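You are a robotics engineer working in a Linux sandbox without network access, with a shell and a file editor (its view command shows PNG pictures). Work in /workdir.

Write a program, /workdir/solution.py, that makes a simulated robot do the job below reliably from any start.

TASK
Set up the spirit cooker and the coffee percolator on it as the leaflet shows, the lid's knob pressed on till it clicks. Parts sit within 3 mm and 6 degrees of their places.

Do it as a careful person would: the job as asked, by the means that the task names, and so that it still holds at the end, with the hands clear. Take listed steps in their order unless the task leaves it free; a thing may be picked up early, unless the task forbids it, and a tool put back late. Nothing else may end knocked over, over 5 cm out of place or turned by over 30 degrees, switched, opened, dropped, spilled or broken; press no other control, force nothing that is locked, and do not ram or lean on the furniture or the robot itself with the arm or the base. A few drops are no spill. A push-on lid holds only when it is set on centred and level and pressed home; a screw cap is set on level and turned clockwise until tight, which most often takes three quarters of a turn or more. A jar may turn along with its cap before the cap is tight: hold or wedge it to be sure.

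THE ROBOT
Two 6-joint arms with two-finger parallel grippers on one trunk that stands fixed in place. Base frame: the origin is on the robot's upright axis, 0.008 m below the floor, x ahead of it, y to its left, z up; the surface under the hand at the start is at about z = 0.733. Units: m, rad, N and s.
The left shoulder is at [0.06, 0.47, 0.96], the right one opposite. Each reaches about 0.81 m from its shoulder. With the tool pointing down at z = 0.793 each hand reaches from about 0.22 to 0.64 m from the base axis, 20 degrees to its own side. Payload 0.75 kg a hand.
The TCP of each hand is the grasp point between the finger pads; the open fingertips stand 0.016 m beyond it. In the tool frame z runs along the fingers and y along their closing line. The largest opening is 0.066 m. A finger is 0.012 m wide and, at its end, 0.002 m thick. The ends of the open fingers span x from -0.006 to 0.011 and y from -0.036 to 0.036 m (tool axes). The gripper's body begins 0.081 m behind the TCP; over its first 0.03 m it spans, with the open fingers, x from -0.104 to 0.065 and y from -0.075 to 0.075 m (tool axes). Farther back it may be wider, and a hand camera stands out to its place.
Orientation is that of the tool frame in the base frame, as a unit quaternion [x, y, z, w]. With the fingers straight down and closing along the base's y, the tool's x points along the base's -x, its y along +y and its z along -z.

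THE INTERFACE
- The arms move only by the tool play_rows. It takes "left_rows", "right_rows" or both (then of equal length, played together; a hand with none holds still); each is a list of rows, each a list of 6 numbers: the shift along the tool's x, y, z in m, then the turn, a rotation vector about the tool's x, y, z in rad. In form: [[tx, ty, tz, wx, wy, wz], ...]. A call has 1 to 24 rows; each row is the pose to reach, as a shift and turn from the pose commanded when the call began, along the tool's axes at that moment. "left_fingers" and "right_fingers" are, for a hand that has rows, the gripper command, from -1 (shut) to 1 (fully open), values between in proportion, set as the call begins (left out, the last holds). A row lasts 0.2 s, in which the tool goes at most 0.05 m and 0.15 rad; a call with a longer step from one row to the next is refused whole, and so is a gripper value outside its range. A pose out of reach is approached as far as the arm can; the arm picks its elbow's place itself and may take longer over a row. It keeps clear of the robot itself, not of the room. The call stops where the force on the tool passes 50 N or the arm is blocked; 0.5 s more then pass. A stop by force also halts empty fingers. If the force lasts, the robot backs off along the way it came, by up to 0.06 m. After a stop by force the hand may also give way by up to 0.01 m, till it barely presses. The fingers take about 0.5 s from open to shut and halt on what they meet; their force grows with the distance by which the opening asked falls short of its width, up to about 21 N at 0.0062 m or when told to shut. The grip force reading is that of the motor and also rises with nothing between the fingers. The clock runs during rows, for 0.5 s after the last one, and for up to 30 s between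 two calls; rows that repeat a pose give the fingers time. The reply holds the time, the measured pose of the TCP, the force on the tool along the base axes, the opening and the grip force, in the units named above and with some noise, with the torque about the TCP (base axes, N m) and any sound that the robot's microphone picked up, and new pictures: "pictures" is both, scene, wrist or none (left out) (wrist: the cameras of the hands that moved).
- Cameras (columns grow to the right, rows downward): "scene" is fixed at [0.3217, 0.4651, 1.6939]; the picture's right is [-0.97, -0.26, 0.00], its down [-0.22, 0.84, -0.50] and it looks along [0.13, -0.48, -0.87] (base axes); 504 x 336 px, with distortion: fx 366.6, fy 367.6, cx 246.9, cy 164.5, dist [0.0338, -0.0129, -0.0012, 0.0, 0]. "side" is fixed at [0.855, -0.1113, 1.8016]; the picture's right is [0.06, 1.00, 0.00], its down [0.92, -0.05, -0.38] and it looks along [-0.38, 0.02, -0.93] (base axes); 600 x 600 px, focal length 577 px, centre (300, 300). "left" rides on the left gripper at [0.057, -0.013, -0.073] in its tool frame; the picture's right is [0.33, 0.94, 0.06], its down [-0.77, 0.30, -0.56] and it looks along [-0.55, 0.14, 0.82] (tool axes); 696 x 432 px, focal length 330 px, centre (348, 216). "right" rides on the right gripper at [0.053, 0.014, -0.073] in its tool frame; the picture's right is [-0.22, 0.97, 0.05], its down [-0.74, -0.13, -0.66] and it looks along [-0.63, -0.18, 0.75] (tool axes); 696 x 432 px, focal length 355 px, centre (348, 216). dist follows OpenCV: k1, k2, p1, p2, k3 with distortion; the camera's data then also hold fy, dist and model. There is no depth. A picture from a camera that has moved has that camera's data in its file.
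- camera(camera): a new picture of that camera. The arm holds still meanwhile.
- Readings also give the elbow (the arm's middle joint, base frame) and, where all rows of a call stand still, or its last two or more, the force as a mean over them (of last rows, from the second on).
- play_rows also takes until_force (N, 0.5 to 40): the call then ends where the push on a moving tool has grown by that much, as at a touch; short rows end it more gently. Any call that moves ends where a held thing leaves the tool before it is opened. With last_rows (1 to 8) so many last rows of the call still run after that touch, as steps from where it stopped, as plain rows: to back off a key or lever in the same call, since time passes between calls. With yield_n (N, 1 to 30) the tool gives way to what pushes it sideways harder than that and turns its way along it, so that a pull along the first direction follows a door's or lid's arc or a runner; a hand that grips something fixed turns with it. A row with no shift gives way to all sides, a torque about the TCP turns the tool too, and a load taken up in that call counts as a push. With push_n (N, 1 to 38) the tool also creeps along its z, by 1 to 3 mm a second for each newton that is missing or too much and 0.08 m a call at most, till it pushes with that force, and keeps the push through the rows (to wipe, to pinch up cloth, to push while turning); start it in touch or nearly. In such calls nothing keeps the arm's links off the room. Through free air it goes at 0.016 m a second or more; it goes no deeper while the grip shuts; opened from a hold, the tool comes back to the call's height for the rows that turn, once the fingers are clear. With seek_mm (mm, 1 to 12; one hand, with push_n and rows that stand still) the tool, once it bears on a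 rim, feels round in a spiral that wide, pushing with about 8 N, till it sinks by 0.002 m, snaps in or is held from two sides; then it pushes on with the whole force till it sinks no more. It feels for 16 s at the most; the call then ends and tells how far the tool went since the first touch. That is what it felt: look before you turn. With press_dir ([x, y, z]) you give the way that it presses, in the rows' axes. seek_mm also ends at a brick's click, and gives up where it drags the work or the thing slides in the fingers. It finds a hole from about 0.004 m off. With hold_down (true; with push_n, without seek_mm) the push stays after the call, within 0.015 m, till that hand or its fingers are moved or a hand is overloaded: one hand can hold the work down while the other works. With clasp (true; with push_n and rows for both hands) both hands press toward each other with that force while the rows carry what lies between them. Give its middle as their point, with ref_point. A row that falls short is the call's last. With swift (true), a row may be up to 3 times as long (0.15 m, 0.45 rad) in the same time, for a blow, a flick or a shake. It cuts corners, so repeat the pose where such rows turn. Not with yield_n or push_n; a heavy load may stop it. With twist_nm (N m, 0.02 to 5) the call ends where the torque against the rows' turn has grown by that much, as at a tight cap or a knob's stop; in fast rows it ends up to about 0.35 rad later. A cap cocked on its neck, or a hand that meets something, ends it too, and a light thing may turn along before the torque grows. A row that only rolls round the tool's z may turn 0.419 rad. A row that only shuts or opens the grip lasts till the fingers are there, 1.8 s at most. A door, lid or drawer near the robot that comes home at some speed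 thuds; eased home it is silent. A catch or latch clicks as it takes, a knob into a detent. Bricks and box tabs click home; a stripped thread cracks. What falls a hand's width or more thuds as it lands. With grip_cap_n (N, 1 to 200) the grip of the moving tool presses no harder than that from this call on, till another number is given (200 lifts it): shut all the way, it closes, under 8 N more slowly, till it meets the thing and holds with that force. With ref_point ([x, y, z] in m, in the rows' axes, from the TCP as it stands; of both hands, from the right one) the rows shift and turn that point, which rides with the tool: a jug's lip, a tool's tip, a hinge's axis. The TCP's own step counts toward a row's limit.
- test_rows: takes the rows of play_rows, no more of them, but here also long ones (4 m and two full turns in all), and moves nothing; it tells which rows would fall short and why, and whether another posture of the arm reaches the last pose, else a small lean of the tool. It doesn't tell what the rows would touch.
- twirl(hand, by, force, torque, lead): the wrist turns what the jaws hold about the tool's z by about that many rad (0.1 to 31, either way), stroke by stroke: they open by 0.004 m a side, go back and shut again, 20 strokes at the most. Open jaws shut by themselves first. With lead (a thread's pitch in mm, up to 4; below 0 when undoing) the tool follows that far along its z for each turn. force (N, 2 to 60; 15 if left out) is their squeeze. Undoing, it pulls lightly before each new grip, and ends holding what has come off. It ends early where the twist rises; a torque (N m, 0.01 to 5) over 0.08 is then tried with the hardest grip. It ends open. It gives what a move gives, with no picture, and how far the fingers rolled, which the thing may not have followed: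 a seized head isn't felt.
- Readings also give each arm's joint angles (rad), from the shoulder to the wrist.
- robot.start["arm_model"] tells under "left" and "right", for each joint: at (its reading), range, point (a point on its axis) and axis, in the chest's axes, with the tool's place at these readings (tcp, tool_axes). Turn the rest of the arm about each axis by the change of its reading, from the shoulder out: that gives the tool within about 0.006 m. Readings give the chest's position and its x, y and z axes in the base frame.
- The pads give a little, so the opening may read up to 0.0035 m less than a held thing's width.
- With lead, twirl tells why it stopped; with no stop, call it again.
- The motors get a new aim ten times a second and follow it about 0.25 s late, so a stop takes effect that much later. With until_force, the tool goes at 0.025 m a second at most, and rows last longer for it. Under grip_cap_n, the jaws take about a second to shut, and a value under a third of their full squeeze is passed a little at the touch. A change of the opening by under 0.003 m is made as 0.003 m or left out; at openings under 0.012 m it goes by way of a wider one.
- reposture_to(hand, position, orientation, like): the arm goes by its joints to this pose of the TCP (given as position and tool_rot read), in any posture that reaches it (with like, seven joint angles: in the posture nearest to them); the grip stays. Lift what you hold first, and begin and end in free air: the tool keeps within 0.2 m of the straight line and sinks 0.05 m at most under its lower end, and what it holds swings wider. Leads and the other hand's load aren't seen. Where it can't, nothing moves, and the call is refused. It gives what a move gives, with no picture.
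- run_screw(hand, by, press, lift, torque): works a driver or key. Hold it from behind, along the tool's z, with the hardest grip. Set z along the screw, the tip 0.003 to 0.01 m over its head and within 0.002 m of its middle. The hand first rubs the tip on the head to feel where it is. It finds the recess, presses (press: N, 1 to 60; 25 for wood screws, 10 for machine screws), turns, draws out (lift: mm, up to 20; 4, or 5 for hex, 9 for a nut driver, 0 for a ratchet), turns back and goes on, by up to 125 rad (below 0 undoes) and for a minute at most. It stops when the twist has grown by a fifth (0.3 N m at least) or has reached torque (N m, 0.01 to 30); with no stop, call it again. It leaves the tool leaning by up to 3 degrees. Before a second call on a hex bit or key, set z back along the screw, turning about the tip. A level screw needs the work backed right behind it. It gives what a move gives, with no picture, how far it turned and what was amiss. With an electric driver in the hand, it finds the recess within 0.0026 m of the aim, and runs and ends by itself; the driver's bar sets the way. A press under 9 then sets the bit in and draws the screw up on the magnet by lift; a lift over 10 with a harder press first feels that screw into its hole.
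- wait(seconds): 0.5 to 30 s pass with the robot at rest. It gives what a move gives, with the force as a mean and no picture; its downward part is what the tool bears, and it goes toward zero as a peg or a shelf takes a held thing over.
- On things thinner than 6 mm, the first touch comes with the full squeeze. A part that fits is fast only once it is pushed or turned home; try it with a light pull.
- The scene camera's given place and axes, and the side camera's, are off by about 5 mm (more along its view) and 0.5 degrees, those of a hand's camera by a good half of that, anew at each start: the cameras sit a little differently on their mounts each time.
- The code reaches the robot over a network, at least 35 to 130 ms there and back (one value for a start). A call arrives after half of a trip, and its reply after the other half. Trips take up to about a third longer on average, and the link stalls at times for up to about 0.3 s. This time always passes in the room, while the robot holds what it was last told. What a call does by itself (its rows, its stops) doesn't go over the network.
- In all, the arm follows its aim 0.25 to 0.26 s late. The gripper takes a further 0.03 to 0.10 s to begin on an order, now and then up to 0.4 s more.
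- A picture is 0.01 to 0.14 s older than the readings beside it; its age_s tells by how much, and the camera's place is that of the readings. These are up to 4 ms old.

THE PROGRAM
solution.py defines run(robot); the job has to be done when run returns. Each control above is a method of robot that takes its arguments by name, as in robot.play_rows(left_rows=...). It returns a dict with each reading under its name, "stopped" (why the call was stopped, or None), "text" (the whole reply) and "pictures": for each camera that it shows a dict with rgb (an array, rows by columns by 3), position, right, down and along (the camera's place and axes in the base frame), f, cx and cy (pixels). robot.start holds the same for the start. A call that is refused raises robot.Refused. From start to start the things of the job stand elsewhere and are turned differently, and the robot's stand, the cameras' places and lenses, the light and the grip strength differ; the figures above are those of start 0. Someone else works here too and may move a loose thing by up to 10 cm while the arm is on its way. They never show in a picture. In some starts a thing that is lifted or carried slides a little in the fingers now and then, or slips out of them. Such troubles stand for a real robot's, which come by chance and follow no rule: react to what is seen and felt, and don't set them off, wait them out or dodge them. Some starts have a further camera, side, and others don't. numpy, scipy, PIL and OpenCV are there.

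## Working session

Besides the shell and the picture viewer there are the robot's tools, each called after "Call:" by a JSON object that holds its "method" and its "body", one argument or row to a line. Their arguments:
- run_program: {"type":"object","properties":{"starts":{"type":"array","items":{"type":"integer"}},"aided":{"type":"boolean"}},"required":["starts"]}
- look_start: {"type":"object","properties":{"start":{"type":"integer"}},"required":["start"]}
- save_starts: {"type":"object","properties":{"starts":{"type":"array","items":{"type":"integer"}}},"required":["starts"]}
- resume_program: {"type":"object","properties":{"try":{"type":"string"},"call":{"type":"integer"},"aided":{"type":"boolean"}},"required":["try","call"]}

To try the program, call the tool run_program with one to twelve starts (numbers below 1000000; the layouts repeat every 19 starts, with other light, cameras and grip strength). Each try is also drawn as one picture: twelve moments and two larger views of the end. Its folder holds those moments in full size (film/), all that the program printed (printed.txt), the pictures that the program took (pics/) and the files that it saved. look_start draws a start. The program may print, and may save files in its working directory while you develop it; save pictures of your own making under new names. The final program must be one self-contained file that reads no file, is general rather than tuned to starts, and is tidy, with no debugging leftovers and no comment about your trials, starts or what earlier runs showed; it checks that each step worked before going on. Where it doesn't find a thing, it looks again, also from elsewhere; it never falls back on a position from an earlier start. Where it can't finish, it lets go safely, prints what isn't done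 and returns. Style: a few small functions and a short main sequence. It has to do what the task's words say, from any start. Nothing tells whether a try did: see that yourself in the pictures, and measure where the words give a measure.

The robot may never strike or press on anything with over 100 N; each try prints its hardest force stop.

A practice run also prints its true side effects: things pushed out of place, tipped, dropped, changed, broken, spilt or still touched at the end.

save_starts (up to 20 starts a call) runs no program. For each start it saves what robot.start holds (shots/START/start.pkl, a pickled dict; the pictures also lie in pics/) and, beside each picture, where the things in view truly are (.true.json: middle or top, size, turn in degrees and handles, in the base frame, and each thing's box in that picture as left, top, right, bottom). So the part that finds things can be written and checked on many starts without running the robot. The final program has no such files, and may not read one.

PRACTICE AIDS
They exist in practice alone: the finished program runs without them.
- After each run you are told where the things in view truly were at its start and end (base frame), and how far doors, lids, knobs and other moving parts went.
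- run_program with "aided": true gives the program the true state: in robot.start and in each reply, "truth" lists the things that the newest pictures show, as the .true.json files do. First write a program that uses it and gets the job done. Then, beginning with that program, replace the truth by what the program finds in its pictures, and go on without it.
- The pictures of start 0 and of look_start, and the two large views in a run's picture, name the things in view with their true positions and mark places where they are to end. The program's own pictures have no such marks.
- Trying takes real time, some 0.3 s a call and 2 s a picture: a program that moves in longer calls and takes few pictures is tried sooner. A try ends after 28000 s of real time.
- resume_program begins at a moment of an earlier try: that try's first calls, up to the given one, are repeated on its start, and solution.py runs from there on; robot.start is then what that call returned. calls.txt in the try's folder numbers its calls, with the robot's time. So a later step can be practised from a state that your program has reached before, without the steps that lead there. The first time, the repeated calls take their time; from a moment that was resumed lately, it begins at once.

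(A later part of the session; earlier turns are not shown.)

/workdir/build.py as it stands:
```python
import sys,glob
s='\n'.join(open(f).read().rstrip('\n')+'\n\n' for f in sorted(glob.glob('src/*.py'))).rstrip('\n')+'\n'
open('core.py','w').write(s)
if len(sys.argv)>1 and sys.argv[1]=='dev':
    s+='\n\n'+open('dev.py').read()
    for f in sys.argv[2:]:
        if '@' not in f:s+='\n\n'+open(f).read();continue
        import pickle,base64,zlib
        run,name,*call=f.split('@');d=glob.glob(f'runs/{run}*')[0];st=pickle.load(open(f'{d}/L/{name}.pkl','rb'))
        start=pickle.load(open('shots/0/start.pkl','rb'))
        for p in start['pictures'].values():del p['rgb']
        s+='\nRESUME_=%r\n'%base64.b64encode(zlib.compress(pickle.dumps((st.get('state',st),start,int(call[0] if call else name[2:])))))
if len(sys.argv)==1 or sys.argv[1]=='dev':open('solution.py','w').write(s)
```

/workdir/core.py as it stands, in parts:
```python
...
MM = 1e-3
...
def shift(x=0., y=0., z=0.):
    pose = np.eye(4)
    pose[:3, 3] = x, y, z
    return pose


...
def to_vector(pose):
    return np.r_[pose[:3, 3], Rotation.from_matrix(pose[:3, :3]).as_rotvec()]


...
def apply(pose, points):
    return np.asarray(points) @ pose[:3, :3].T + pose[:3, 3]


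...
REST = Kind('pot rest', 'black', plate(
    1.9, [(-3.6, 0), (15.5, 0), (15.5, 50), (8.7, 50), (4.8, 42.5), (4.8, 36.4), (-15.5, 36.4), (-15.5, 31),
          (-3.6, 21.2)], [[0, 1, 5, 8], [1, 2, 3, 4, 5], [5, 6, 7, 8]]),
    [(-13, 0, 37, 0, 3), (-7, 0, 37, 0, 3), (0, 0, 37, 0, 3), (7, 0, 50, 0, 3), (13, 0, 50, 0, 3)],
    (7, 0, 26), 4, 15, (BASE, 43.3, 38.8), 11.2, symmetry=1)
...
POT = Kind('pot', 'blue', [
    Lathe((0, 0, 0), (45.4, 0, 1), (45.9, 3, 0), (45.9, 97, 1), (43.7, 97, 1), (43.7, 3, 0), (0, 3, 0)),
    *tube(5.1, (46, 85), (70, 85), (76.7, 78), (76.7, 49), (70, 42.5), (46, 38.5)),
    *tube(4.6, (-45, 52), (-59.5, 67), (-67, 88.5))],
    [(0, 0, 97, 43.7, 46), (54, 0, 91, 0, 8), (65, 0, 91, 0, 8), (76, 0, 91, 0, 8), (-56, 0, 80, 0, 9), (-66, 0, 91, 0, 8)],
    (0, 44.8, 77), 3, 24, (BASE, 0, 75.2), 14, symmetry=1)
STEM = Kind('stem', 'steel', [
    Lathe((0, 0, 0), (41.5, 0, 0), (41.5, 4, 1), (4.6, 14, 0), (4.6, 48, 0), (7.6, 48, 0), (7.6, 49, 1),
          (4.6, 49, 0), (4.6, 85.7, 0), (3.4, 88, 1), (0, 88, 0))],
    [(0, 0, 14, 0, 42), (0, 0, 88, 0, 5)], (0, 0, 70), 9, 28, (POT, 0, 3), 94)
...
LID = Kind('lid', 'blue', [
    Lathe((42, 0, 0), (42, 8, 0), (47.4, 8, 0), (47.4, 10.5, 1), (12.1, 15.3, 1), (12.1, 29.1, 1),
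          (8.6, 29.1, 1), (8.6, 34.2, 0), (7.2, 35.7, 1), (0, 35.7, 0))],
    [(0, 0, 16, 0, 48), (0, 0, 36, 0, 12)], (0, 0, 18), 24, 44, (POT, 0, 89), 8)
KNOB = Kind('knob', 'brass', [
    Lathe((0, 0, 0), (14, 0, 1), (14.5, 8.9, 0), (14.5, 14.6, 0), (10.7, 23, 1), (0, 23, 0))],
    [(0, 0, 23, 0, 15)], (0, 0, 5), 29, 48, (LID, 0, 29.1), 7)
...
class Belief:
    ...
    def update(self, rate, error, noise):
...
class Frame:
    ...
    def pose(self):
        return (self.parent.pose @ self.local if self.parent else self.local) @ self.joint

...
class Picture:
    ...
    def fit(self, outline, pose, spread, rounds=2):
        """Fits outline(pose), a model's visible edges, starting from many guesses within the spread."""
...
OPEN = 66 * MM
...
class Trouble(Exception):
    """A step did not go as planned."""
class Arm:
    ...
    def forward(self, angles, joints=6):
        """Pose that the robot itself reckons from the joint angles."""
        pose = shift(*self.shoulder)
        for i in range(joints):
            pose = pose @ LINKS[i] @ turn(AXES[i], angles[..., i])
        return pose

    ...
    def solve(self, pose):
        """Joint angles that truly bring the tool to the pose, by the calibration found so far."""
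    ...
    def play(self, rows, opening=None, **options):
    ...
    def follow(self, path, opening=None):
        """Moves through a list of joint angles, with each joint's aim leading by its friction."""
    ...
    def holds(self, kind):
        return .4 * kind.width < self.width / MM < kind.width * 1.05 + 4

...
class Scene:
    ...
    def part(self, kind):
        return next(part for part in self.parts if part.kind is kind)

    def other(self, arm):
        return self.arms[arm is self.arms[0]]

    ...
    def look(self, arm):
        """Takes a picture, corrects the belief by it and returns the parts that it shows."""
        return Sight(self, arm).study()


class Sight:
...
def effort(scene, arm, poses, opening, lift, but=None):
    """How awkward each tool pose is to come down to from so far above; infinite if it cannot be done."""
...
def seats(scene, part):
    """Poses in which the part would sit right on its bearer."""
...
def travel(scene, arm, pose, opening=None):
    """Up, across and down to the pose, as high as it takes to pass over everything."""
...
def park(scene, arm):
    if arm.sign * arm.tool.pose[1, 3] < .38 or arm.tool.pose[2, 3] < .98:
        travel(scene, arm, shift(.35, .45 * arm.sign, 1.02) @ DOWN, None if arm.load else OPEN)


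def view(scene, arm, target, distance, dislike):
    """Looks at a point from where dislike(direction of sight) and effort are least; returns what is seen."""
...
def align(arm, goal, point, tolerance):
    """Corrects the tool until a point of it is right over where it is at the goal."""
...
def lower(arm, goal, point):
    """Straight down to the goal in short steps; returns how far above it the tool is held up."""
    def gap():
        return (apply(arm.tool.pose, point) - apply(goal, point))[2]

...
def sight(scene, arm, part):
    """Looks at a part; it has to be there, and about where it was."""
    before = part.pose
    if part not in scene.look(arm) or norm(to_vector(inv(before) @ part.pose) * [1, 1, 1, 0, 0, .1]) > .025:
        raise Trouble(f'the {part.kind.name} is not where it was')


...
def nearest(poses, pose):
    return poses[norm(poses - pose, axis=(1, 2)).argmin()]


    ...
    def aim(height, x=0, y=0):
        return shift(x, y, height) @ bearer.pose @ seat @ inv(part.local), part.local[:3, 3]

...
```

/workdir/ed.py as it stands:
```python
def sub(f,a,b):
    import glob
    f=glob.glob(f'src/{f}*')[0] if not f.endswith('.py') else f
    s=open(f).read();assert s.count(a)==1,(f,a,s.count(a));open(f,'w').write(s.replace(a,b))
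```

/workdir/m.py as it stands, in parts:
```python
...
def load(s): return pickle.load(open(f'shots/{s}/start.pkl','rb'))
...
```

```bash
cd /workdir && cat m.py rp.py ov.py t9.py par.sh; ls shots/5 shots/5/pics; python -c "
import json;print(json.dumps(json.load(open('shots/5/pics/000_left.true.json')))[:900])"
```

```text
import pickle,numpy as np,cv2,json,glob
from PIL import Image
def load(s): return pickle.load(open(f'shots/{s}/start.pkl','rb'))
def truth(s):
    T={}
    for f in glob.glob(f'shots/{s}/pics/*.true.json'):
        for t in json.load(open(f))['things']:
            T[(t['name'],tuple(t['centre']))]=t
    return list(T.values())
def grid(ims,n):
    h=max(i.shape[0] for i in ims);w=max(i.shape[1] for i in ims)
    r=(len(ims)+n-1)//n
    o=np.zeros((r*h,n*w,3),np.uint8)
    for k,i in enumerate(ims): o[k//n*h:k//n*h+i.shape[0],k%n*w:k%n*w+i.shape[1]]=i
    return o
def save(n,a): Image.fromarray(a).save('v/'+n+'.png')
# replay helpers
import sys,time,pickle
from m import *
import subprocess;subprocess.run([sys.executable,'build.py','core'])
exec(open('core.py').read());exec(open('dev.py').read().split('def _trace')[0])
_F[0]=sys.stdout
class Rb:pass
def at(run,name):
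    d=glob.glob(f'runs/{run}*')[0];st=pickle.load(open(f'{d}/L/{name}.pkl','rb'))
    r=Rb();r.start=load(0);sc=Scene(r);restore_(sc,st.get('state',st));return sc,st
def resight(run,n):
    sc,st=at(run,'%03d'%n);arm=sc.arms[st['side']=='right']
    v=Sight.__new__(Sight);v.scene,v.belief,v.arm=sc,sc.belief,arm
    v.picture=Picture(dict(rgb=cv2.imdecode(st['rgb'],1),f=st['f'],cx=348,cy=216));_S['fits']=[];_S['truth']=st['truth'];return v
class Old:
    def __init__(s,st):s.start=pickle.load(open(f'runs/007_start{st}/start.pkl','rb'));s.log=pickle.load(open(f'runs/007_start{st}/log.pkl','rb'))
    def camera(s,camera):return dict(pictures={camera:s.cur})
S_=_S
import sys
from m import *
d=sorted(glob.glob(f'runs/{sys.argv[1]}*'))[0];ims=[]
for n in sys.argv[2:]:
    im=np.array(Image.open('%s/L/%03d.jpg'%(d,int(n))));cv2.putText(im,n,(5,20),0,.6,(255,255,0),2);ims.append(im)
save('a',grid(ims,min(2,len(ims))))
from rp import *
for s in eval(sys.argv[1]):
    r=Old(s);sc=Scene(r);out=[];TT={}
    for e in r.log:
        if e['cam'] not in('left','right'):continue
        arm=sc.arms[e['cam']=='right']
        for a in sc.arms:a.read(e['last'])
        r.cur=e['o']['pictures'][e['cam']];t0=time.time();seen=sc.look(arm);p=sc.part(POT)
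        for t in e['o']['truth']:TT[t['name'],tuple(t['centre'])]=t
        T=[t for t in e['o']['truth'] if t['name'].endswith('pot')]
        if p in seen and T:
            v=np.roll(p.votes,-p.votes.argmax());out.append('%.0f(%.3f)'%((np.degrees(heading(p.pose))-T[0]['yaw']+180)%360-180,v[0]-v[6:-5].max()))
    print(s,out,'missing',[p.kind.name for p in sc.parts if not p.found],'bad',[p.kind.name+true_(p,list(TT.values())) for p in sc.parts if p.found and norm(eval(true_(p,list(TT.values())).split(' tilt')[0][2:] or '[99]'))>15],flush=True)
#!/bin/bash
OMP_NUM_THREADS=1 OPENBLAS_NUM_THREADS=1 python $1 "$2" > /tmp/a 2>&1 & sleep 1; OMP_NUM_THREADS=1 OPENBLAS_NUM_THREADS=1 python $1 "$3" > /tmp/b 2>&1; wait; cat /tmp/a /tmp/b
shots/5:
pics
start.pkl

shots/5/pics:
000_left.json
000_left.png
000_left.true.json
000_right.json
000_right.png
000_right.true.json
000_scene.json
000_scene.png
000_scene.true.json
000_side.json
000_side.png
000_side.true.json
{"time_s": 0.0, "things": [{"name": "spirit cooker base", "centre": [0.508, -0.029, 0.755], "size": [0.141, 0.141, 0.049], "yaw": 110.0, "tilt": 0, "foot_top_z": [0.73, 0.779], "box": [85, 124, 234, 251]}, {"name": "brass spirit burner", "centre": [0.273, 0.093, 0.751], "size": [0.056, 0.056, 0.041], "yaw": 62.0, "tilt": 0, "foot_top_z": [0.73, 0.771]}, {"name": "pot rest", "centre": [0.296, 0.238, 0.762], "size": [0.03, 0.004, 0.049], "yaw": -8.0, "tilt": 0, "foot_top_z": [0.738, 0.786], "box": [439, 0, 472, 36]}, {"name": "pot rest", "centre": [0.286, 0.204, 0.762], "size": [0.03, 0.004, 0.049], "yaw": 0.0, "tilt": 0, "foot_top_z": [0.738, 0.786], "box": [412, 0, 436, 15]}, {"name": "pot rest", "centre": [0.293, 0.182, 0.762], "size": [0.03, 0.004, 0.049], "yaw": 0.0, "tilt": 0, "foot_top_z": [0.738, 0.786], "box": [387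, 0, 408, 20]}, {"name": "orange wind shield", "centre": [0.472, 0.
```

```bash
cd /workdir && cp -r src old/src014 && cat > e1.py <<'E'
from ed import sub
sub('60',"(-2.5, -1.5, .3, -2.9","(-2.5, -1.5, .52, -2.9")
sub('80',"[0, .04, .22, .1, .08, .15]","[0, .04, .03, .1, .08, .15]")
sub('60',"norm(error[:3]) > .05","norm(error[:3]) > .08")
sub('60',"""        if reply['stopped'] or 'out of reach' in reply['text']:
            self.lead = np.zeros(6)
            raise Trouble(f"the {self.side} arm was stopped: {reply['stopped'] or 'out of reach'}")
""","""        if reply['stopped']:
            self.lead = np.zeros(6)
            raise Trouble(f"the {self.side} arm was stopped: {reply['stopped']}")
        return 'out of reach' not in reply['text']
""")
sub('60',"""    def play(self, rows, opening=None, **options):
""","""    def play(self, rows, opening=None, **options):
        \"\"\"Plays rows; tells whether they were all in reach.\"\"\"
""")
sub('60',"""            self.play([to_vector(inv(poses[i]) @ pose) for pose in poses[i + 1:i + 25]], opening)
""","""            if not self.play([to_vector(inv(poses[i]) @ pose) for pose in poses[i + 1:i + 25]], opening):
                if norm((self.forward(self.angles) - poses[-1])[:3, 3]) > .03:
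                    raise Trouble(f'the {self.side} arm does not reach')
""")
sub('90',"""    asked, lowest, force, arm.strain = 0, gap(), arm.force[2], np.zeros(6)
    while gap() > MM:
        if asked > 10 * MM or arm.force[2] - force > 14:
""","""    asked, lowest, arm.strain = 0, gap(), np.zeros(6)
    while gap() > MM:
        if asked > (10 if arm.force[2] > 5.5 or gap() < 3 * MM else 30) * MM or arm.force[2] > 15:
""")
sub('90',"""    if part not in scene.look(arm) or norm(""","""    scene.look(arm)
    if not part.found or norm(""")
sub('90',"""    if kind is REST:
        view(scene, arm, apply(part.pose, [0, 0, .025]), .17, lambda ray: -5 * abs(ray @ part.pose[:3, 1]).clip(0, .6))
    travel(scene, arm, shift(z=.045) @ over @ part.pose @ grip, OPEN)
    sight(scene, arm, part)
    arm.follow([arm.solve(shift(z=z) @ over @ part.pose @ grip) for z in (.04, .025, .01)], kind.opening * MM)
""","""    if kind is REST:
        view(scene, arm, apply(part.pose, [0, 0, .025]), .17, lambda ray: -5 * abs(ray @ part.pose[:3, 1]).clip(0, .6))
    travel(scene, arm, over @ part.pose @ grip @ shift(z=-.045), OPEN)
    sight(scene, arm, part)
    arm.follow([arm.solve(over @ part.pose @ grip @ shift(z=-z)) for z in (.04, .025, .01)], kind.opening * MM)
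""")
sub('80',"""    return holds, np.array([effort(""","""    blind = 6 * holds[:, 2, :1].clip(max=0) ** 2        # the camera looks over the part
    return holds, blind + np.array([effort(""")
sub('70',"if shown < .5 or fit.score","if (shown < .5 and fit.length < 120) or fit.score")
sub('90',"""        if lower(arm, *aim(-1.5 * MM, *probe)) < 5 * MM:
            return
""","""        if kind in (POT, STEM, LID) and not loose and lower(arm, *aim(4 * MM, *probe)) < 2 * MM:
            align(arm, *aim(3 * MM), .7 * MM)       # these have play in their seats, and others stand on them
            probe = 0, 0
        if lower(arm, *aim(-.5 * MM, *probe)) < 4 * MM:
            return
""")
sub('90',"""    error = to_vector(inv(nearest(seats(scene, part), part.pose)) @ part.pose)
    if part.kind is not KNOB and (norm(error[:3]) > 3.5 * MM or norm(error[3:5]) > .08):
        raise Trouble(f'the {part.kind.name} does not sit right')
""","""    if part.kind is not KNOB and not sits(scene, part):
        inspect(scene, part)
        if not sits(scene, part):
            raise Trouble(f'the {part.kind.name} does not sit right')
""")
sub('90',"""def assemble(scene, part):""","""def seat_error(scene, part):
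    return to_vector(inv(nearest(seats(scene, part), part.pose)) @ part.pose)


def sits(scene, part):
    \"\"\"Whether a part is in its seat. One that is about level and down lies flat, which tells its place better.\"\"\"
    error = seat_error(scene, part)
    if abs(error[2]) > 3 * MM or norm(error[3:5]) > .08:
        return False
    flat = [2, 4] if part.kind is REST else [2, 3, 4]
    noise = np.diag([.5 * MM] + [.2 * MM / part.kind.radius] * (len(flat) - 1)) ** 2
    scene.belief.update(np.eye(len(scene.belief.cov))[part.index][flat], -error[flat], noise)
    error = seat_error(scene, part)
    return norm(error[:2]) < 2.7 * MM and (abs(error[5]) < .09 or not part.kind.symmetry)


def inspect(scene, part):
    \"\"\"Looks at a part afresh with each hand.\"\"\"
    for arm in scene.arms:
        park(scene, scene.other(arm))
        view(scene, arm, apply(part.pose, [0, 0, part.kind.height / 2]), .2,
             lambda ray: 6 * (ray[:, 2] + .8) ** 2 - 3 * norm(ray - part.ray, axis=1))


def assemble(scene, part):""")
E
python e1.py && python build.py dev && cat tplan.py && time ./par.sh tplan.py "range(10)" "range(10,19)"
```

```text
from rp import *
def mk(s,rng=None):
    r=Rb();r.start=load(s);sc=Scene(r);T=truth(s)
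    b=[t for t in T if 'base' in t['name']][0];sc.table.local=shift(z=b['foot_top_z'][0]);sc.belief.scale=b['size'][0]/.145
    for p in sc.parts:
        t=[t for t in T if t['name'].split()[-1]==p.kind.name.split()[-1]][0];T.remove(t)
        p.local=shift(*t['centre'][:2],.008*(p.kind is REST))@turn(Z,np.radians(t['yaw']+90*(p.kind is BASE)))@shift(-.0059*(p.kind is POT));p.found=True;p.score=.8
    for a in sc.arms:a.set_angles(a.inverse(shift(.35,.45*a.sign,1.02)@DOWN))
    sc.note_table();return sc
if __name__=='__main__':
  for s in eval(sys.argv[1]):
    sc=mk(s);t0=time.time();out=[];sc.station=choose_station(sc)
    for p,pl in [(p,side_spots) for p in in_the_way(sc)]+[(p,destinations) for p in sc.parts]:
        g,e=pl(sc,p);H,c=transfer_costs(sc,p,g);a,h,k=np.unravel_index((c+e).argmin(),c.shape)
        out.append(('[%s %s%.1f/%.1f]' if pl is side_spots else '%s %s%.1f/%.1f')%(p.kind.name.split()[-1][:3],'lr'[a],tilt(H[h]@DOWN),c[a,h,k]))
        p.local=inv(sc.table.pose)@g[k];p.seated=True
    print(s,sc.station.round(2),*out,'%.0fs'%(time.time()-t0),flush=True)
0 [0.43 0.01] [bur r0.3/0.7] [kno r0.0/1.1] bas r0.4/1.4 bur r0.2/2.6 res l0.1/1.1 res l0.4/2.5 res l0.0/0.7 shi l0.0/0.2 pot r0.2/0.4 ste r0.5/4.0 bas r0.4/2.7 lid r0.4/1.5 kno r0.4/2.7 4s
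1 [ 0.39 -0.06] [bas r0.0/0.1] bas r0.0/0.1 bur r0.0/1.9 res l0.1/0.8 res r0.2/1.4 res r0.0/0.8 shi r0.0/0.1 pot l0.3/0.7 ste r0.1/1.0 bas r0.0/1.3 lid r0.0/0.6 kno r0.0/1.6 6s
2 [0.36 0.  ] [bas r0.0/0.1] bas r0.3/0.8 bur l0.0/2.0 res l0.1/2.6 res l0.0/4.1 res l0.2/1.3 shi l0.0/0.2 pot r0.3/0.7 ste r0.2/1.6 bas r0.1/1.8 lid r0.4/1.6 kno l0.2/1.9 6s
3 [ 0.37 -0.05] [bas l0.3/0.7] bas r0.0/0.1 bur r0.0/1.9 res l0.1/1.9 res l0.2/1.1 res r0.2/1.5 shi r0.0/0.2 pot l0.2/0.9 ste r0.1/1.2 bas l0.3/2.8 lid r0.0/0.6 kno l0.4/2.8 7s
4 [ 0.35 -0.01] [kno r0.0/1.1] bas r0.0/0.1 bur r0.0/1.9 res l0.2/1.6 res l0.0/1.7 res l0.0/0.7 shi r0.0/0.2 pot l0.0/0.1 ste r0.1/1.3 bas r0.1/1.4 lid r0.1/0.7 kno r0.1/1.7 6s
5 [0.3  0.02] [bur r0.2/0.4] bas r0.1/0.6 bur r0.0/2.0 res l0.1/2.2 res l0.0/3.4 res l0.0/0.7 shi l0.0/0.2 pot r0.0/0.0 ste r0.1/1.6 bas r0.1/1.6 lid r0.1/0.8 kno r0.1/1.7 7s
6 [ 0.35 -0.02] [kno r0.0/1.1] bas l0.2/0.5 bur l0.0/2.1 res l0.0/0.8 res l0.2/2.0 res l0.0/0.8 shi l0.0/0.2 pot r0.0/0.2 ste r0.1/1.3 bas r0.0/1.6 lid r0.0/0.7 kno r0.0/1.6 7s
7 [ 0.31 -0.06] bas l0.2/0.7 bur l0.1/2.2 res l0.1/3.2 res l0.1/0.9 res l0.3/2.1 shi l0.0/0.2 pot r0.0/0.0 ste r0.0/0.9 bas r0.0/1.2 lid r0.0/0.6 kno l0.4/2.5 6s
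8 [ 0.39 -0.02] [bur r0.0/0.1] bas r0.2/0.6 bur r0.0/2.0 res l0.3/2.9 res l0.1/1.2 res l0.0/0.8 shi r0.0/0.2 pot r0.0/0.0 ste l0.3/2.7 bas r0.1/1.7 lid r0.1/0.9 kno r0.2/1.9 5s
9 [ 0.41 -0.07] [bur r0.0/0.1] bas r0.0/0.1 bur r0.0/1.9 res l0.5/4.4 res l0.4/2.2 res l0.6/4.7 shi l0.0/0.4 pot r0.0/0.0 ste r0.1/0.9 bas r0.0/1.3 lid r0.0/0.6 kno r0.1/1.9 5s
10 [0.38 0.03] [bas l0.1/0.3] bas r0.5/1.5 bur r0.2/2.4 res l0.1/0.8 res l0.0/1.1 res l0.0/0.7 shi r0.0/0.1 pot l0.0/0.1 ste r0.4/2.3 bas l0.1/1.3 lid r0.3/1.2 kno r0.3/2.5 5s
11 [ 0.39 -0.06] bas r0.0/0.1 bur r0.3/3.1 res l0.3/1.6 res l0.3/1.8 res l0.5/3.7 shi l0.0/0.2 pot r0.0/0.0 ste r0.1/1.0 bas r0.0/1.3 lid r0.1/0.7 kno l0.5/2.9 6s
12 [ 0.37 -0.02] [bur l0.0/0.2] [kno r0.0/1.1] bas l0.4/1.4 bur l0.1/2.1 res l0.0/1.2 res l0.0/0.7 res l0.3/1.8 shi l0.1/0.5 pot r0.0/0.0 ste r0.2/1.5 bas r0.1/1.4 lid r0.1/0.7 kno r0.1/1.8 6s
13 [ 0.41 -0.05] [ste r0.0/0.0] bas r0.5/1.7 bur l0.3/3.5 res l0.3/2.4 res l0.4/2.2 res l0.5/4.6 shi r0.0/0.2 pot l0.3/0.7 ste r0.1/1.4 bas r0.1/1.5 lid r0.1/0.9 kno l0.5/3.0 6s
14 [ 0.37 -0.04] [pot l0.0/0.1] bas r0.4/1.0 bur l0.2/2.6 res l0.1/1.1 res l0.1/1.4 res l0.4/2.6 shi r0.0/0.2 pot l0.1/0.2 ste l0.4/2.4 bas r0.0/1.2 lid r0.0/0.9 kno l0.3/2.5 6s
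15 [0.35 0.  ] [bas r0.0/0.2] [kno r0.1/1.5] bas r0.4/1.0 bur r0.0/1.9 res l0.2/2.6 res l0.2/1.1 res l0.0/0.8 shi l0.0/0.2 pot r0.0/0.0 ste r0.2/1.5 bas r0.1/1.4 lid r0.1/0.8 kno r0.1/1.8 8s
16 [0.39 0.01] [bur l0.1/0.2] bas r0.3/0.8 bur l0.0/2.1 res l0.0/0.7 res l0.0/1.1 res l0.2/1.6 shi r0.0/0.2 pot l0.0/0.0 ste r0.3/2.4 bas r0.2/2.0 lid r0.3/1.2 kno r0.3/2.2 6s
17 [ 0.34 -0.05] bas r0.0/0.1 bur l0.1/2.4 res l0.0/3.5 res l0.1/1.2 res l0.3/2.2 shi r0.0/0.2 pot r0.4/1.0 ste r0.0/1.2 bas r0.0/1.6 lid r0.0/0.7 kno r0.3/2.3 7s
18 [ 0.36 -0.01] [bur r0.0/0.1] bas r0.2/0.5 bur r0.0/1.9 res l0.1/4.3 res l0.2/1.2 res l0.1/1.1 shi l0.0/0.1 pot r0.0/0.0 ste r0.2/1.5 bas r0.1/1.5 lid r0.1/0.8 kno r0.1/1.8 6s
real	1m0.351s
user	1m51.370s
sys	0m0.354s
```

```bash
cd /workdir && python - <<'E'
from ed import sub
sub('90',"""    for arm in scene.arms:
        park(scene, arm)
""","""    for arm in scene.arms:
        try:
            park(scene, arm)
        except Trouble as trouble:
            print(trouble)
""")
E
python build.py dev
```

```text
(no output)
```

Call:
{"method": "run_program", "body": {
  "starts": [7,8,9,10,11,12,13,14,15,16,17,18],
  "aided": true
}}

```text
start 7: the program ran to its end; ended at 885 s after 691 calls; force stops 0; side effects: none; picture: runs/015_start7/film.png
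truly, at the start (base frame, m): spirit cooker base middle [0.51, 0.015, 0.746], turned 103.0 degrees; brass spirit burner middle [0.294, 0.07, 0.742], turned 7.0 degrees; pot rest middle [0.285, 0.269, 0.753], turned 6.0 degrees; pot rest middle [0.288, 0.241, 0.753], turned -4.0 degrees; pot rest middle [0.294, 0.175, 0.753], turned 6.0 degrees; orange wind shield middle [0.524, 0.2, 0.753], turned 85.0 degrees; blue percolator pot middle [0.566, -0.225, 0.769], turned 50.0 degrees; percolator stem middle [0.393, -0.211, 0.765], turned 39.0 degrees; percolator basket middle [0.363, -0.321, 0.74], turned 166.0 degrees; percolator lid middle [0.383, -0.477, 0.738], turned 141.0 degrees; amber lid knob middle [0.234, 0.215, 0.732], turned -124.0 degrees
truly, at the end (base frame, m): spirit cooker base middle [0.305, -0.052, 0.746], turned 74.0 degrees; brass spirit burner middle [0.305, -0.052, 0.755], turned 16.0 degrees; pot rest middle [0.263, -0.041, 0.785], turned 164.0 degrees; pot rest middle [0.338, -0.022, 0.785], turned 44.0 degrees; pot rest middle [0.316, -0.096, 0.785], turned -76.0 degrees; orange wind shield middle [0.306, -0.053, 0.783], turned 118.0 degrees; blue percolator pot middle [0.3, -0.056, 0.846], turned -166.0 degrees; percolator stem middle [0.306, -0.052, 0.846], turned 64.0 degrees; percolator basket middle [0.305, -0.052, 0.87], turned -153.0 degrees; percolator lid middle [0.306, -0.055, 0.906], turned -159.0 degrees; amber lid knob middle [0.306, -0.055, 0.929], turned -58.0 degrees
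the pot rest does not sit right

start 8: the program ran to its end; ended at 1562 s after 888 calls; force stops 0; side effects: none; picture: runs/015_start8/film.png
truly, at the start (base frame, m): spirit cooker base middle [0.541, -0.061, 0.759], turned 81.0 degrees; brass spirit burner middle [0.362, -0.065, 0.755], turned 41.0 degrees; pot rest middle [0.386, 0.214, 0.766], turned -5.0 degrees; pot rest middle [0.394, 0.171, 0.766], turned 14.0 degrees; pot rest middle [0.395, 0.122, 0.766], turned 8.0 degrees; orange wind shield middle [0.608, -0.309, 0.766], turned -46.0 degrees; blue percolator pot middle [0.392, -0.331, 0.781], turned -70.0 degrees; percolator stem middle [0.589, 0.143, 0.777], turned 32.0 degrees; percolator basket middle [0.401, -0.523, 0.753], turned -136.0 degrees; percolator lid middle [0.628, -0.493, 0.752], turned 52.0 degrees; amber lid knob middle [0.387, -0.164, 0.745], turned 69.0 degrees
truly, at the end (base frame, m): spirit cooker base middle [0.384, -0.019, 0.759], turned 80.0 degrees; brass spirit burner middle [0.385, -0.019, 0.768], turned 85.0 degrees; pot rest middle [0.399, -0.059, 0.796], turned -70.0 degrees; pot rest middle [0.411, 0.014, 0.796], turned 49.0 degrees; pot rest middle [0.344, -0.012, 0.796], turned 170.0 degrees; orange wind shield middle [0.395, -0.014, 0.796], turned 51.0 degrees; blue percolator pot middle [0.39, -0.021, 0.854], turned -37.0 degrees; percolator stem middle [0.386, -0.018, 0.854], turned 8.0 degrees; percolator basket middle [0.386, -0.018, 0.877], turned -54.0 degrees; percolator lid middle [0.386, -0.017, 0.911], turned 102.0 degrees; amber lid knob middle [0.396, -0.24, 0.745], turned 70.0 degrees
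the wind shield does not sit right
the knob is not where it was
cannot make out: base
cannot make out: base
cannot make out: base

start 9: the program ran to its end; ended at 841 s after 637 calls; force stops 0; side effects: none; picture: runs/015_start9/film.png
truly, at the start (base frame, m): spirit cooker base middle [0.532, -0.119, 0.745], turned -94.0 degrees; brass spirit burner middle [0.388, -0.05, 0.741], turned 29.0 degrees; pot rest middle [0.424, 0.163, 0.753], turned 5.0 degrees; pot rest middle [0.413, 0.124, 0.753], turned 0.0 degrees; pot rest middle [0.423, 0.067, 0.753], turned -7.0 degrees; orange wind shield middle [0.597, 0.129, 0.753], turned 64.0 degrees; blue percolator pot middle [0.577, -0.374, 0.769], turned 108.0 degrees; percolator stem middle [0.405, -0.315, 0.765], turned -18.0 degrees; percolator basket middle [0.382, -0.461, 0.739], turned -58.0 degrees; percolator lid middle [0.534, -0.642, 0.737], turned 152.0 degrees; amber lid knob middle [0.369, -0.218, 0.731], turned -106.0 degrees
truly, at the end (base frame, m): spirit cooker base middle [0.404, -0.062, 0.745], turned -31.0 degrees; brass spirit burner middle [0.404, -0.061, 0.755], turned 59.0 degrees; pot rest middle [0.427, -0.022, 0.785], turned 59.0 degrees; pot rest middle [0.358, -0.062, 0.785], turned 179.0 degrees; pot rest middle [0.426, -0.101, 0.785], turned -60.0 degrees; orange wind shield middle [0.405, -0.062, 0.783], turned 48.0 degrees; blue percolator pot middle [0.399, -0.066, 0.847], turned -150.0 degrees; percolator stem middle [0.404, -0.064, 0.847], turned -2.0 degrees; percolator basket middle [0.404, -0.063, 0.872], turned 19.0 degrees; percolator lid middle [0.405, -0.063, 0.908], turned -143.0 degrees; amber lid knob middle [0.405, -0.063, 0.932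], turned 61.0 degrees
the burner is not where it was

start 10: the program ran to its end; ended at 260 s after 125 calls; force stops 0; side effects: brew base is still touched; picture: runs/015_start10/film.png
truly, at the start (base frame, m): spirit cooker base middle [0.565, -0.012, 0.745], turned -120.0 degrees; brass spirit burner middle [0.562, -0.41, 0.741], turned 70.0 degrees; pot rest middle [0.36, 0.326, 0.753], turned -12.0 degrees; pot rest middle [0.368, 0.243, 0.753], turned 4.0 degrees; pot rest middle [0.352, 0.199, 0.753], turned -13.0 degrees; orange wind shield middle [0.521, -0.27, 0.753], turned -123.0 degrees; blue percolator pot middle [0.645, 0.318, 0.769], turned 31.0 degrees; percolator stem middle [0.359, -0.225, 0.764], turned 81.0 degrees; percolator basket middle [0.372, -0.028, 0.739], turned 157.0 degrees; percolator lid middle [0.401, -0.411, 0.738], turned 162.0 degrees; amber lid knob middle [0.347, -0.107, 0.731], turned -65.0 degrees
truly, at the end (base frame, m): spirit cooker base middle [0.479, -0.081, 0.796], turned -115.0 degrees; brass spirit burner middle [0.562, -0.41, 0.741], turned 70.0 degrees; pot rest middle [0.36, 0.326, 0.753], turned -12.0 degrees; pot rest middle [0.368, 0.243, 0.753], turned 4.0 degrees; pot rest middle [0.352, 0.199, 0.753], turned -13.0 degrees; orange wind shield middle [0.521, -0.27, 0.753], turned -123.0 degrees; blue percolator pot middle [0.645, 0.318, 0.769], turned 31.0 degrees; percolator stem middle [0.359, -0.225, 0.764], turned 81.0 degrees; percolator basket middle [0.52, 0.178, 0.739], turned -173.0 degrees; percolator lid middle [0.401, -0.411, 0.738], turned 162.0 degrees; amber lid knob middle [0.347, -0.107, 0.731], turned -65.0 degrees; leaflet middle [0.819, -0.057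, 0.857], turned -89.0 degrees
the right arm was stopped: stopped in row 3 (right hand): the arm was blocked; the commanded pose is now the measured one
the right arm was stopped: stopped in row 3 (right hand): the arm was blocked; the commanded pose is now the measured one
the right arm was stopped: stopped in row 3 (right hand): the arm was blocked; the commanded pose is now the measured one
the right arm was stopped: stopped in row 3 (right hand): the arm was blocked; the commanded pose is now the measured one
the right arm was stopped: stopped in row 3 (right hand): the arm was blocked; the commanded pose is now the measured one

start 11: the program ran to its end; ended at 1170 s after 580 calls; force stops 1, the hardest at 51 N; side effects: brew screen is still touched; picture: runs/015_start11/film.png
truly, at the start (base frame, m): spirit cooker base middle [0.411, -0.102, 0.76], turned -84.0 degrees; brass spirit burner middle [0.376, 0.077, 0.756], turned -42.0 degrees; pot rest middle [0.322, 0.286, 0.767], turned 19.0 degrees; pot rest middle [0.332, 0.239, 0.767], turned -12.0 degrees; pot rest middle [0.345, 0.162, 0.767], turned 13.0 degrees; orange wind shield middle [0.544, 0.16, 0.767], turned -176.0 degrees; blue percolator pot middle [0.582, -0.229, 0.783], turned 82.0 degrees; percolator stem middle [0.39, -0.419, 0.779], turned -175.0 degrees; percolator basket middle [0.503, -0.369, 0.754], turned -96.0 degrees; percolator lid middle [0.622, -0.379, 0.752], turned -10.0 degrees; amber lid knob middle [0.411, 0.222, 0.746], turned -17.0 degrees
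truly, at the end (base frame, m): spirit cooker base middle [0.363, -0.028, 0.76], turned -30.0 degrees; brass spirit burner middle [0.363, -0.029, 0.769], turned -20.0 degrees; pot rest middle [0.384, 0.01, 0.799], turned 60.0 degrees; pot rest middle [0.318, -0.028, 0.799], turned 180.0 degrees; pot rest middle [0.385, -0.067, 0.799], turned -60.0 degrees; orange wind shield middle [0.352, 0.38, 0.992], turned -168.0 degrees; blue percolator pot middle [0.582, -0.229, 0.783], turned 82.0 degrees; percolator stem middle [0.39, -0.419, 0.779], turned -175.0 degrees; percolator basket middle [0.503, -0.369, 0.754], turned -96.0 degrees; percolator lid middle [0.622, -0.379, 0.752], turned -10.0 degrees; amber lid knob middle [0.411, 0.222, 0.746], turned -17.0 degrees
the left arm was stopped: stopped in row 1 (left hand): the force on the tool passed its limit at 51 N (the readings are from after the stop); the commanded pose is now the measured one
cannot make out: base
cannot make out: base
cannot make out: base

start 12: the program ran to its end; ended at 833 s after 665 calls; force stops 0; side effects: none; picture: runs/015_start12/film.png
truly, at the start (base frame, m): spirit cooker base middle [0.562, 0.019, 0.756], turned 1.0 degrees; brass spirit burner middle [0.425, 0.037, 0.752], turned 62.0 degrees; pot rest middle [0.405, 0.363, 0.763], turned 6.0 degrees; pot rest middle [0.387, 0.325, 0.763], turned -15.0 degrees; pot rest middle [0.386, 0.243, 0.763], turned 1.0 degrees; orange wind shield middle [0.667, 0.246, 0.763], turned -147.0 degrees; blue percolator pot middle [0.521, -0.18, 0.779], turned 4.0 degrees; percolator stem middle [0.386, -0.163, 0.775], turned -164.0 degrees; percolator basket middle [0.314, -0.345, 0.75], turned 17.0 degrees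; percolator lid middle [0.448, -0.33, 0.748], turned -84.0 degrees; amber lid knob middle [0.425, -0.055, 0.742], turned 16.0 degrees
truly, at the end (base frame, m): spirit cooker base middle [0.37, -0.016, 0.756], turned -31.0 degrees; brass spirit burner middle [0.37, -0.017, 0.765], turned 27.0 degrees; pot rest middle [0.392, 0.022, 0.795], turned 59.0 degrees; pot rest middle [0.325, -0.016, 0.795], turned 179.0 degrees; pot rest middle [0.391, -0.055, 0.795], turned -61.0 degrees; orange wind shield middle [0.37, -0.016, 0.793], turned 140.0 degrees; blue percolator pot middle [0.37, -0.008, 0.855], turned 89.0 degrees; percolator stem middle [0.369, -0.016, 0.855], turned 178.0 degrees; percolator basket middle [0.368, -0.016, 0.879], turned -17.0 degrees; percolator lid middle [0.369, -0.013, 0.915], turned -51.0 degrees; amber lid knob middle [0.369, -0.013, 0.938], turned -126.0 degrees
the knob is not where it was

start 13: the program ran to its end; ended at 726 s after 586 calls; force stops 0; side effects: none; picture: runs/015_start13/film.png
truly, at the start (base frame, m): spirit cooker base middle [0.617, -0.076, 0.748], turned -165.0 degrees; brass spirit burner middle [0.432, 0.071, 0.744], turned 127.0 degrees; pot rest middle [0.382, 0.336, 0.755], turned -10.0 degrees; pot rest middle [0.392, 0.295, 0.755], turned 0.0 degrees; pot rest middle [0.377, 0.249, 0.755], turned -6.0 degrees; orange wind shield middle [0.614, -0.288, 0.755], turned -149.0 degrees; blue percolator pot middle [0.561, 0.195, 0.77], turned 21.0 degrees; percolator stem middle [0.468, -0.111, 0.766], turned 97.0 degrees; percolator basket middle [0.399, -0.347, 0.742], turned 16.0 degrees; percolator lid middle [0.649, -0.457, 0.741], turned 88.0 degrees; amber lid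 knob middle [0.504, 0.05, 0.735], turned -84.0 degrees
truly, at the end (base frame, m): spirit cooker base middle [0.41, -0.054, 0.748], turned -152.0 degrees; brass spirit burner middle [0.411, -0.053, 0.757], turned 119.0 degrees; pot rest middle [0.368, -0.053, 0.785], turned 178.0 degrees; pot rest middle [0.432, -0.018, 0.785], turned 58.0 degrees; pot rest middle [0.43, -0.091, 0.785], turned -62.0 degrees; orange wind shield middle [0.41, -0.054, 0.784], turned -161.0 degrees; blue percolator pot middle [0.414, -0.056, 0.844], turned -31.0 degrees; percolator stem middle [0.409, -0.054, 0.843], turned 106.0 degrees; percolator basket middle [0.409, -0.054, 0.866], turned 76.0 degrees; percolator lid middle [0.409, -0.053, 0.901], turned 146.0 degrees; amber lid knob middle [0.409, -0.053, 0.923], turned -84.0 degrees

start 14: the program ran to its end; ended at 230 s after 106 calls; force stops 0; side effects: brew base is still touched; picture: runs/015_start14/film.png
truly, at the start (base frame, m): spirit cooker base middle [0.546, -0.023, 0.75], turned 142.0 degrees; brass spirit burner middle [0.392, 0.148, 0.746], turned -174.0 degrees; pot rest middle [0.409, 0.354, 0.758], turned 6.0 degrees; pot rest middle [0.415, 0.305, 0.758], turned 2.0 degrees; pot rest middle [0.41, 0.264, 0.758], turned 7.0 degrees; orange wind shield middle [0.572, -0.229, 0.758], turned -115.0 degrees; blue percolator pot middle [0.366, -0.039, 0.773], turned -129.0 degrees; percolator stem middle [0.568, 0.224, 0.769], turned -36.0 degrees; percolator basket middle [0.581, -0.382, 0.744], turned -11.0 degrees; percolator lid middle [0.389, -0.185, 0.742], turned -104.0 degrees; amber lid knob middle [0.345, 0.088, 0.736], turned 7.0 degrees
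truly, at the end (base frame, m): spirit cooker base middle [0.491, -0.134, 0.833], turned 119.0 degrees; brass spirit burner middle [0.392, 0.148, 0.746], turned -174.0 degrees; pot rest middle [0.409, 0.354, 0.758], turned 6.0 degrees; pot rest middle [0.415, 0.305, 0.758], turned 2.0 degrees; pot rest middle [0.41, 0.264, 0.758], turned 7.0 degrees; orange wind shield middle [0.578, -0.248, 0.758], turned -117.0 degrees; blue percolator pot middle [0.495, 0.121, 0.773], turned -150.0 degrees; percolator stem middle [0.568, 0.224, 0.769], turned -36.0 degrees; percolator basket middle [0.581, -0.382, 0.744], turned -11.0 degrees; percolator lid middle [0.389, -0.185, 0.742], turned -104.0 degrees; amber lid knob middle [0.345, 0.088, 0.736], turned 7.0 degrees
the right arm was stopped: stopped in row 5 (right hand): the arm was blocked; the commanded pose is now the measured one
the right arm was stopped: stopped in row 4 (right hand): the arm was blocked; the commanded pose is now the measured one
the right arm was stopped: stopped in row 3 (right hand): the arm was blocked; the commanded pose is now the measured one
the right arm was stopped: stopped in row 3 (right hand): the arm was blocked; the commanded pose is now the measured one
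the right arm was stopped: stopped in row 5 (right hand): the arm was blocked; the commanded pose is now the measured one

start 15: the program ran to its end; ended at 715 s after 602 calls; force stops 0; side effects: none; picture: runs/015_start15/film.png
truly, at the start (base frame, m): spirit cooker base middle [0.547, -0.02, 0.754], turned -101.0 degrees; brass spirit burner middle [0.347, -0.535, 0.75], turned 107.0 degrees; pot rest middle [0.314, 0.231, 0.761], turned 0.0 degrees; pot rest middle [0.317, 0.203, 0.761], turned -7.0 degrees; pot rest middle [0.327, 0.127, 0.761], turned 16.0 degrees; orange wind shield middle [0.488, 0.183, 0.761], turned 73.0 degrees; blue percolator pot middle [0.566, -0.273, 0.777], turned -55.0 degrees; percolator stem middle [0.358, -0.276, 0.772], turned -143.0 degrees; percolator basket middle [0.399, -0.064, 0.748], turned -93.0 degrees; percolator lid middle [0.459, -0.539, 0.746], turned -157.0 degrees; amber lid knob middle [0.398, 0.017, 0.74], turned 96.0 degrees
truly, at the end (base frame, m): spirit cooker base middle [0.352, 0.005, 0.754], turned 16.0 degrees; brass spirit burner middle [0.353, 0.005, 0.763], turned 159.0 degrees; pot rest middle [0.395, -0.006, 0.792], turned -15.0 degrees; pot rest middle [0.322, -0.027, 0.792], turned -135.0 degrees; pot rest middle [0.341, 0.046, 0.792], turned 106.0 degrees; orange wind shield middle [0.352, 0.005, 0.79], turned 58.0 degrees; blue percolator pot middle [0.357, 0.006, 0.852], turned 16.0 degrees; percolator stem middle [0.352, 0.006, 0.852], turned -123.0 degrees; percolator basket middle [0.352, 0.006, 0.875], turned -60.0 degrees; percolator lid middle [0.351, 0.004, 0.911], turned -92.0 degrees; amber lid knob middle [0.351, 0.004, 0.933], turned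 -127.0 degrees

start 16: the program ran to its end; ended at 726 s after 614 calls; force stops 0; side effects: none; picture: runs/015_start16/film.png
truly, at the start (base frame, m): spirit cooker base middle [0.526, -0.016, 0.758], turned -82.0 degrees; brass spirit burner middle [0.418, 0.029, 0.754], turned -112.0 degrees; pot rest middle [0.34, 0.308, 0.765], turned 0.0 degrees; pot rest middle [0.365, 0.231, 0.765], turned 4.0 degrees; pot rest middle [0.35, 0.184, 0.765], turned 11.0 degrees; orange wind shield middle [0.61, -0.24, 0.765], turned -128.0 degrees; blue percolator pot middle [0.579, 0.244, 0.781], turned -7.0 degrees; percolator stem middle [0.356, -0.117, 0.776], turned -84.0 degrees; percolator basket middle [0.409, -0.212, 0.752], turned 98.0 degrees; percolator lid middle [0.444, -0.399, 0.75], turned 176.0 degrees; amber lid knob middle [0.473, -0.137, 0.744], turned 92.0 degrees
truly, at the end (base frame, m): spirit cooker base middle [0.389, 0.011, 0.758], turned -150.0 degrees; brass spirit burner middle [0.39, 0.01, 0.767], turned -165.0 degrees; pot rest middle [0.411, 0.048, 0.796], turned 59.0 degrees; pot rest middle [0.346, 0.011, 0.796], turned 180.0 degrees; pot rest middle [0.411, -0.028, 0.796], turned -60.0 degrees; orange wind shield middle [0.39, 0.01, 0.794], turned -143.0 degrees; blue percolator pot middle [0.397, 0.006, 0.856], turned -30.0 degrees; percolator stem middle [0.393, 0.008, 0.856], turned -96.0 degrees; percolator basket middle [0.393, 0.008, 0.879], turned 111.0 degrees; percolator lid middle [0.392, 0.009, 0.915], turned 78.0 degrees; amber lid knob middle [0.392, 0.009, 0.937], turned 22.0 degrees

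start 17: the program ran to its end; ended at 768 s after 622 calls; force stops 0; side effects: none; picture: runs/015_start17/film.png
truly, at the start (base frame, m): spirit cooker base middle [0.368, -0.137, 0.754], turned -87.0 degrees; brass spirit burner middle [0.419, 0.116, 0.751], turned -74.0 degrees; pot rest middle [0.318, 0.161, 0.762], turned 14.0 degrees; pot rest middle [0.325, 0.14, 0.762], turned 12.0 degrees; pot rest middle [0.337, 0.098, 0.762], turned -1.0 degrees; orange wind shield middle [0.597, -0.29, 0.762], turned -74.0 degrees; blue percolator pot middle [0.541, -0.032, 0.777], turned 178.0 degrees; percolator stem middle [0.422, -0.256, 0.772], turned 109.0 degrees; percolator basket middle [0.523, -0.47, 0.749], turned 37.0 degrees; percolator lid middle [0.325, -0.479, 0.747], turned 167.0 degrees; amber lid knob middle [0.602, -0.165, 0.741], turned 157.0 degrees
truly, at the end (base frame, m): spirit cooker base middle [0.342, -0.058, 0.754], turned -30.0 degrees; brass spirit burner middle [0.342, -0.058, 0.764], turned -126.0 degrees; pot rest middle [0.3, -0.058, 0.791], turned 180.0 degrees; pot rest middle [0.363, -0.022, 0.791], turned 60.0 degrees; pot rest middle [0.362, -0.094, 0.791], turned -60.0 degrees; orange wind shield middle [0.333, -0.054, 0.793], turned -105.0 degrees; blue percolator pot middle [0.342, -0.053, 0.849], turned 88.0 degrees; percolator stem middle [0.344, -0.059, 0.849], turned 130.0 degrees; percolator basket middle [0.345, -0.059, 0.871], turned -144.0 degrees; percolator lid middle [0.343, -0.058, 0.905], turned -134.0 degrees; amber lid knob middle [0.343, -0.058, 0.927], turned -87.0 degrees

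start 18: the program ran to its end; ended at 997 s after 654 calls; force stops 0; side effects: none; picture: runs/015_start18/film.png
truly, at the start (base frame, m): spirit cooker base middle [0.494, -0.006, 0.759], turned -175.0 degrees; brass spirit burner middle [0.33, -0.04, 0.755], turned -81.0 degrees; pot rest middle [0.328, 0.242, 0.767], turned 3.0 degrees; pot rest middle [0.325, 0.222, 0.767], turned 4.0 degrees; pot rest middle [0.304, 0.143, 0.767], turned -20.0 degrees; orange wind shield middle [0.55, 0.198, 0.767], turned -69.0 degrees; blue percolator pot middle [0.564, -0.3, 0.782], turned 29.0 degrees; percolator stem middle [0.311, -0.15, 0.778], turned -164.0 degrees; percolator basket middle [0.3, -0.374, 0.753], turned 63.0 degrees; percolator lid middle [0.417, -0.472, 0.752], turned -28.0 degrees; amber lid knob middle [0.372, -0.256, 0.746], turned 116.0 degrees
truly, at the end (base frame, m): spirit cooker base middle [0.33, -0.015, 0.759], turned -59.0 degrees; brass spirit burner middle [0.331, -0.015, 0.769], turned -55.0 degrees; pot rest middle [0.331, -0.059, 0.798], turned -89.0 degrees; pot rest middle [0.292, 0.007, 0.798], turned 151.0 degrees; pot rest middle [0.368, 0.007, 0.798], turned 31.0 degrees; orange wind shield middle [0.331, -0.015, 0.796], turned -52.0 degrees; blue percolator pot middle [0.335, -0.009, 0.858], turned 61.0 degrees; percolator stem middle [0.331, -0.013, 0.857], turned 72.0 degrees; percolator basket middle [0.331, -0.014, 0.881], turned 17.0 degrees; percolator lid middle [0.332, -0.013, 0.917], turned 27.0 degrees; amber lid knob middle [0.332, -0.013, 0.939], turned 138.0 degrees
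```

```bash
cd /workdir; ls runs/015_start10 runs/015_start10/film | head -30; for s in 10 14; do n=$(grep -n "pick right base" runs/015_start$s/out.txt | head -1 | cut -d: -f1); tail -n +$n runs/015_start$s/out.txt | grep -E "^   \.|^place|base0" | cut -c1-120 | tail -n +14 | head -22; done
```

```text
runs/015_start10:
L
calls.txt
film
film.png
out.txt
pics
printed.txt
solution.py

runs/015_start10/film:
00_0s.png
01_19s.png
02_47s.png
03_65s.png
04_86s.png
05_100s.png
06_121s.png
07_143s.png
08_173s.png
09_199s.png
10_235s.png
11_260s.png
   . 108 237.9 r 1 [511.3, -2.8, 762.4] [-3.8, -3.0, 1.9] w 66.0
   . 109 238.8 r 1 [514.6, -3.5, 757.4] [-5.7, -5.7, 2.1] w 66.0
   . 110 240.3 r 4 [515.0, -3.6, 756.5] [-3.5, -3.5, 5.4] w 48.8
   . 111 241.7 r 4 [510.2, -8.1, 758.6] [6.5, 5.9, -8.1] w 48.6
place right base call 111
   . 112 243.0 r 3 [502.1, -15.7, 759.7] [18.0, 15.4, -12.4] w 48.3
   . 113 244.2 r 6 [489.1, -19.2, 758.4] [-9.3, -8.6, -1.5] w 48.1 stopped in row 3 (right hand): the arm was blocked; t
   . 114 245.5 l 4 [351.7, 447.8, 1029.6] [2.1, 0.2, 1.3] w 66.0
   . 115 246.7 r 3 [484.6, -24.9, 759.8] [8.6, 8.6, -10.8] w 47.9
place right base call 115
   . 116 248.2 r 3 [477.5, -31.5, 757.7] [-2.2, -2.6, -2.6] w 47.3 stopped in row 3 (right hand): the arm was blocked; t
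   . 117 249.6 l 4 [351.7, 447.9, 1029.6] [2.3, -1.1, 2.1] w 66.0
   . 118 250.7 r 3 [470.3, -38.5, 759.9] [13.3, 11.5, -9.5] w 47.1
place right base call 118
   . 119 252.1 r 3 [462.4, -45.8, 758.9] [0.7, 0.4, -3.5] w 46.1 stopped in row 3 (right hand): the arm was blocked; the
   . 120 253.4 l 4 [351.7, 447.9, 1029.6] [1.5, -0.5, 1.8] w 66.0
   . 121 254.7 r 3 [454.7, -52.0, 767.9] [4.9, 5.0, -10.9] w 46.1
place right base call 121
   . 122 256.1 r 3 [446.6, -59.4, 771.4] [2.7, 2.5, -2.2] w 46.1 stopped in row 3 (right hand): the arm was blocked; the
   . 123 257.5 l 4 [351.7, 447.9, 1029.6] [1.5, -1.3, 1.1] w 66.0
   . 124 258.7 r 3 [440.3, -63.8, 790.9] [4.7, 3.6, -8.0] w 45.9
   . 125 260.1 r 3 [432.7, -70.7, 815.7] [4.4, 2.3, -4.2] w 45.9 stopped in row 3 (right hand): the arm was blocked; the
   . 89 207.0 r 1 [532.1, -76.6, 761.6] [0.9, 0.9, 1.5] w 65.9
   . 90 208.6 r 4 [532.3, -76.3, 761.7] [-5.8, -6.5, 3.6] w 47.7
   . 91 210.0 r 4 [526.6, -80.8, 764.1] [9.5, 9.7, -7.8] w 47.7
place right base call 91
   . 92 211.6 r 6 [513.6, -92.6, 769.7] [3.5, 3.9, -2.2] w 46.9 stopped in row 5 (right hand): the arm was blocked; the 
   . 93 213.0 l 4 [336.4, 457.0, 1025.9] [1.7, 0.0, 1.6] w 65.9
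   . 94 214.2 r 3 [506.3, -100.1, 773.0] [8.5, 7.7, -11.3] w 46.9
place right base call 94
   . 95 215.6 r 6 [498.7, -106.5, 782.4] [3.0, 1.2, -2.5] w 46.5 stopped in row 4 (right hand): the arm was blocked; the
   . 96 217.0 l 4 [336.5, 457.0, 1025.9] [1.8, 0.9, 2.4] w 65.9
   . 97 218.2 r 3 [490.6, -114.3, 784.1] [4.6, 4.4, -10.5] w 46.5
place right base call 97
   . 98 219.6 r 3 [482.8, -121.9, 794.7] [3.0, 3.3, -3.4] w 46.5 stopped in row 3 (right hand): the arm was blocked; the
   . 99 221.0 l 4 [336.5, 457.0, 1025.9] [1.1, 1.1, 1.4] w 65.9
   . 100 222.2 r 3 [479.2, -125.7, 814.4] [1.0, 1.2, -7.6] w 46.5
place right base call 100
   . 101 223.5 r 3 [476.0, -128.2, 863.9] [12.9, 13.0, -11.8] w 46.5
   . 102 224.6 r 8 [454.0, -118.6, 846.0] [-5.9, -8.0, -4.5] w 46.5 stopped in row 3 (right hand): the arm was blocked; 
   . 103 226.0 l 4 [336.4, 457.0, 1025.9] [0.8, 1.1, 1.5] w 65.9
   . 104 227.2 r 3 [455.6, -121.1, 873.3] [2.2, 2.5, -5.9] w 46.5
   . 105 228.4 r 3 [455.2, -121.9, 890.5] [-0.8, -0.8, -7.5] w 46.5
   . 106 229.8 r 23 [463.2, -167.9, 860.0] [-7.7, -4.6, -4.5] w 46.4 stopped in row 5 (right hand): the arm was blocked;
```

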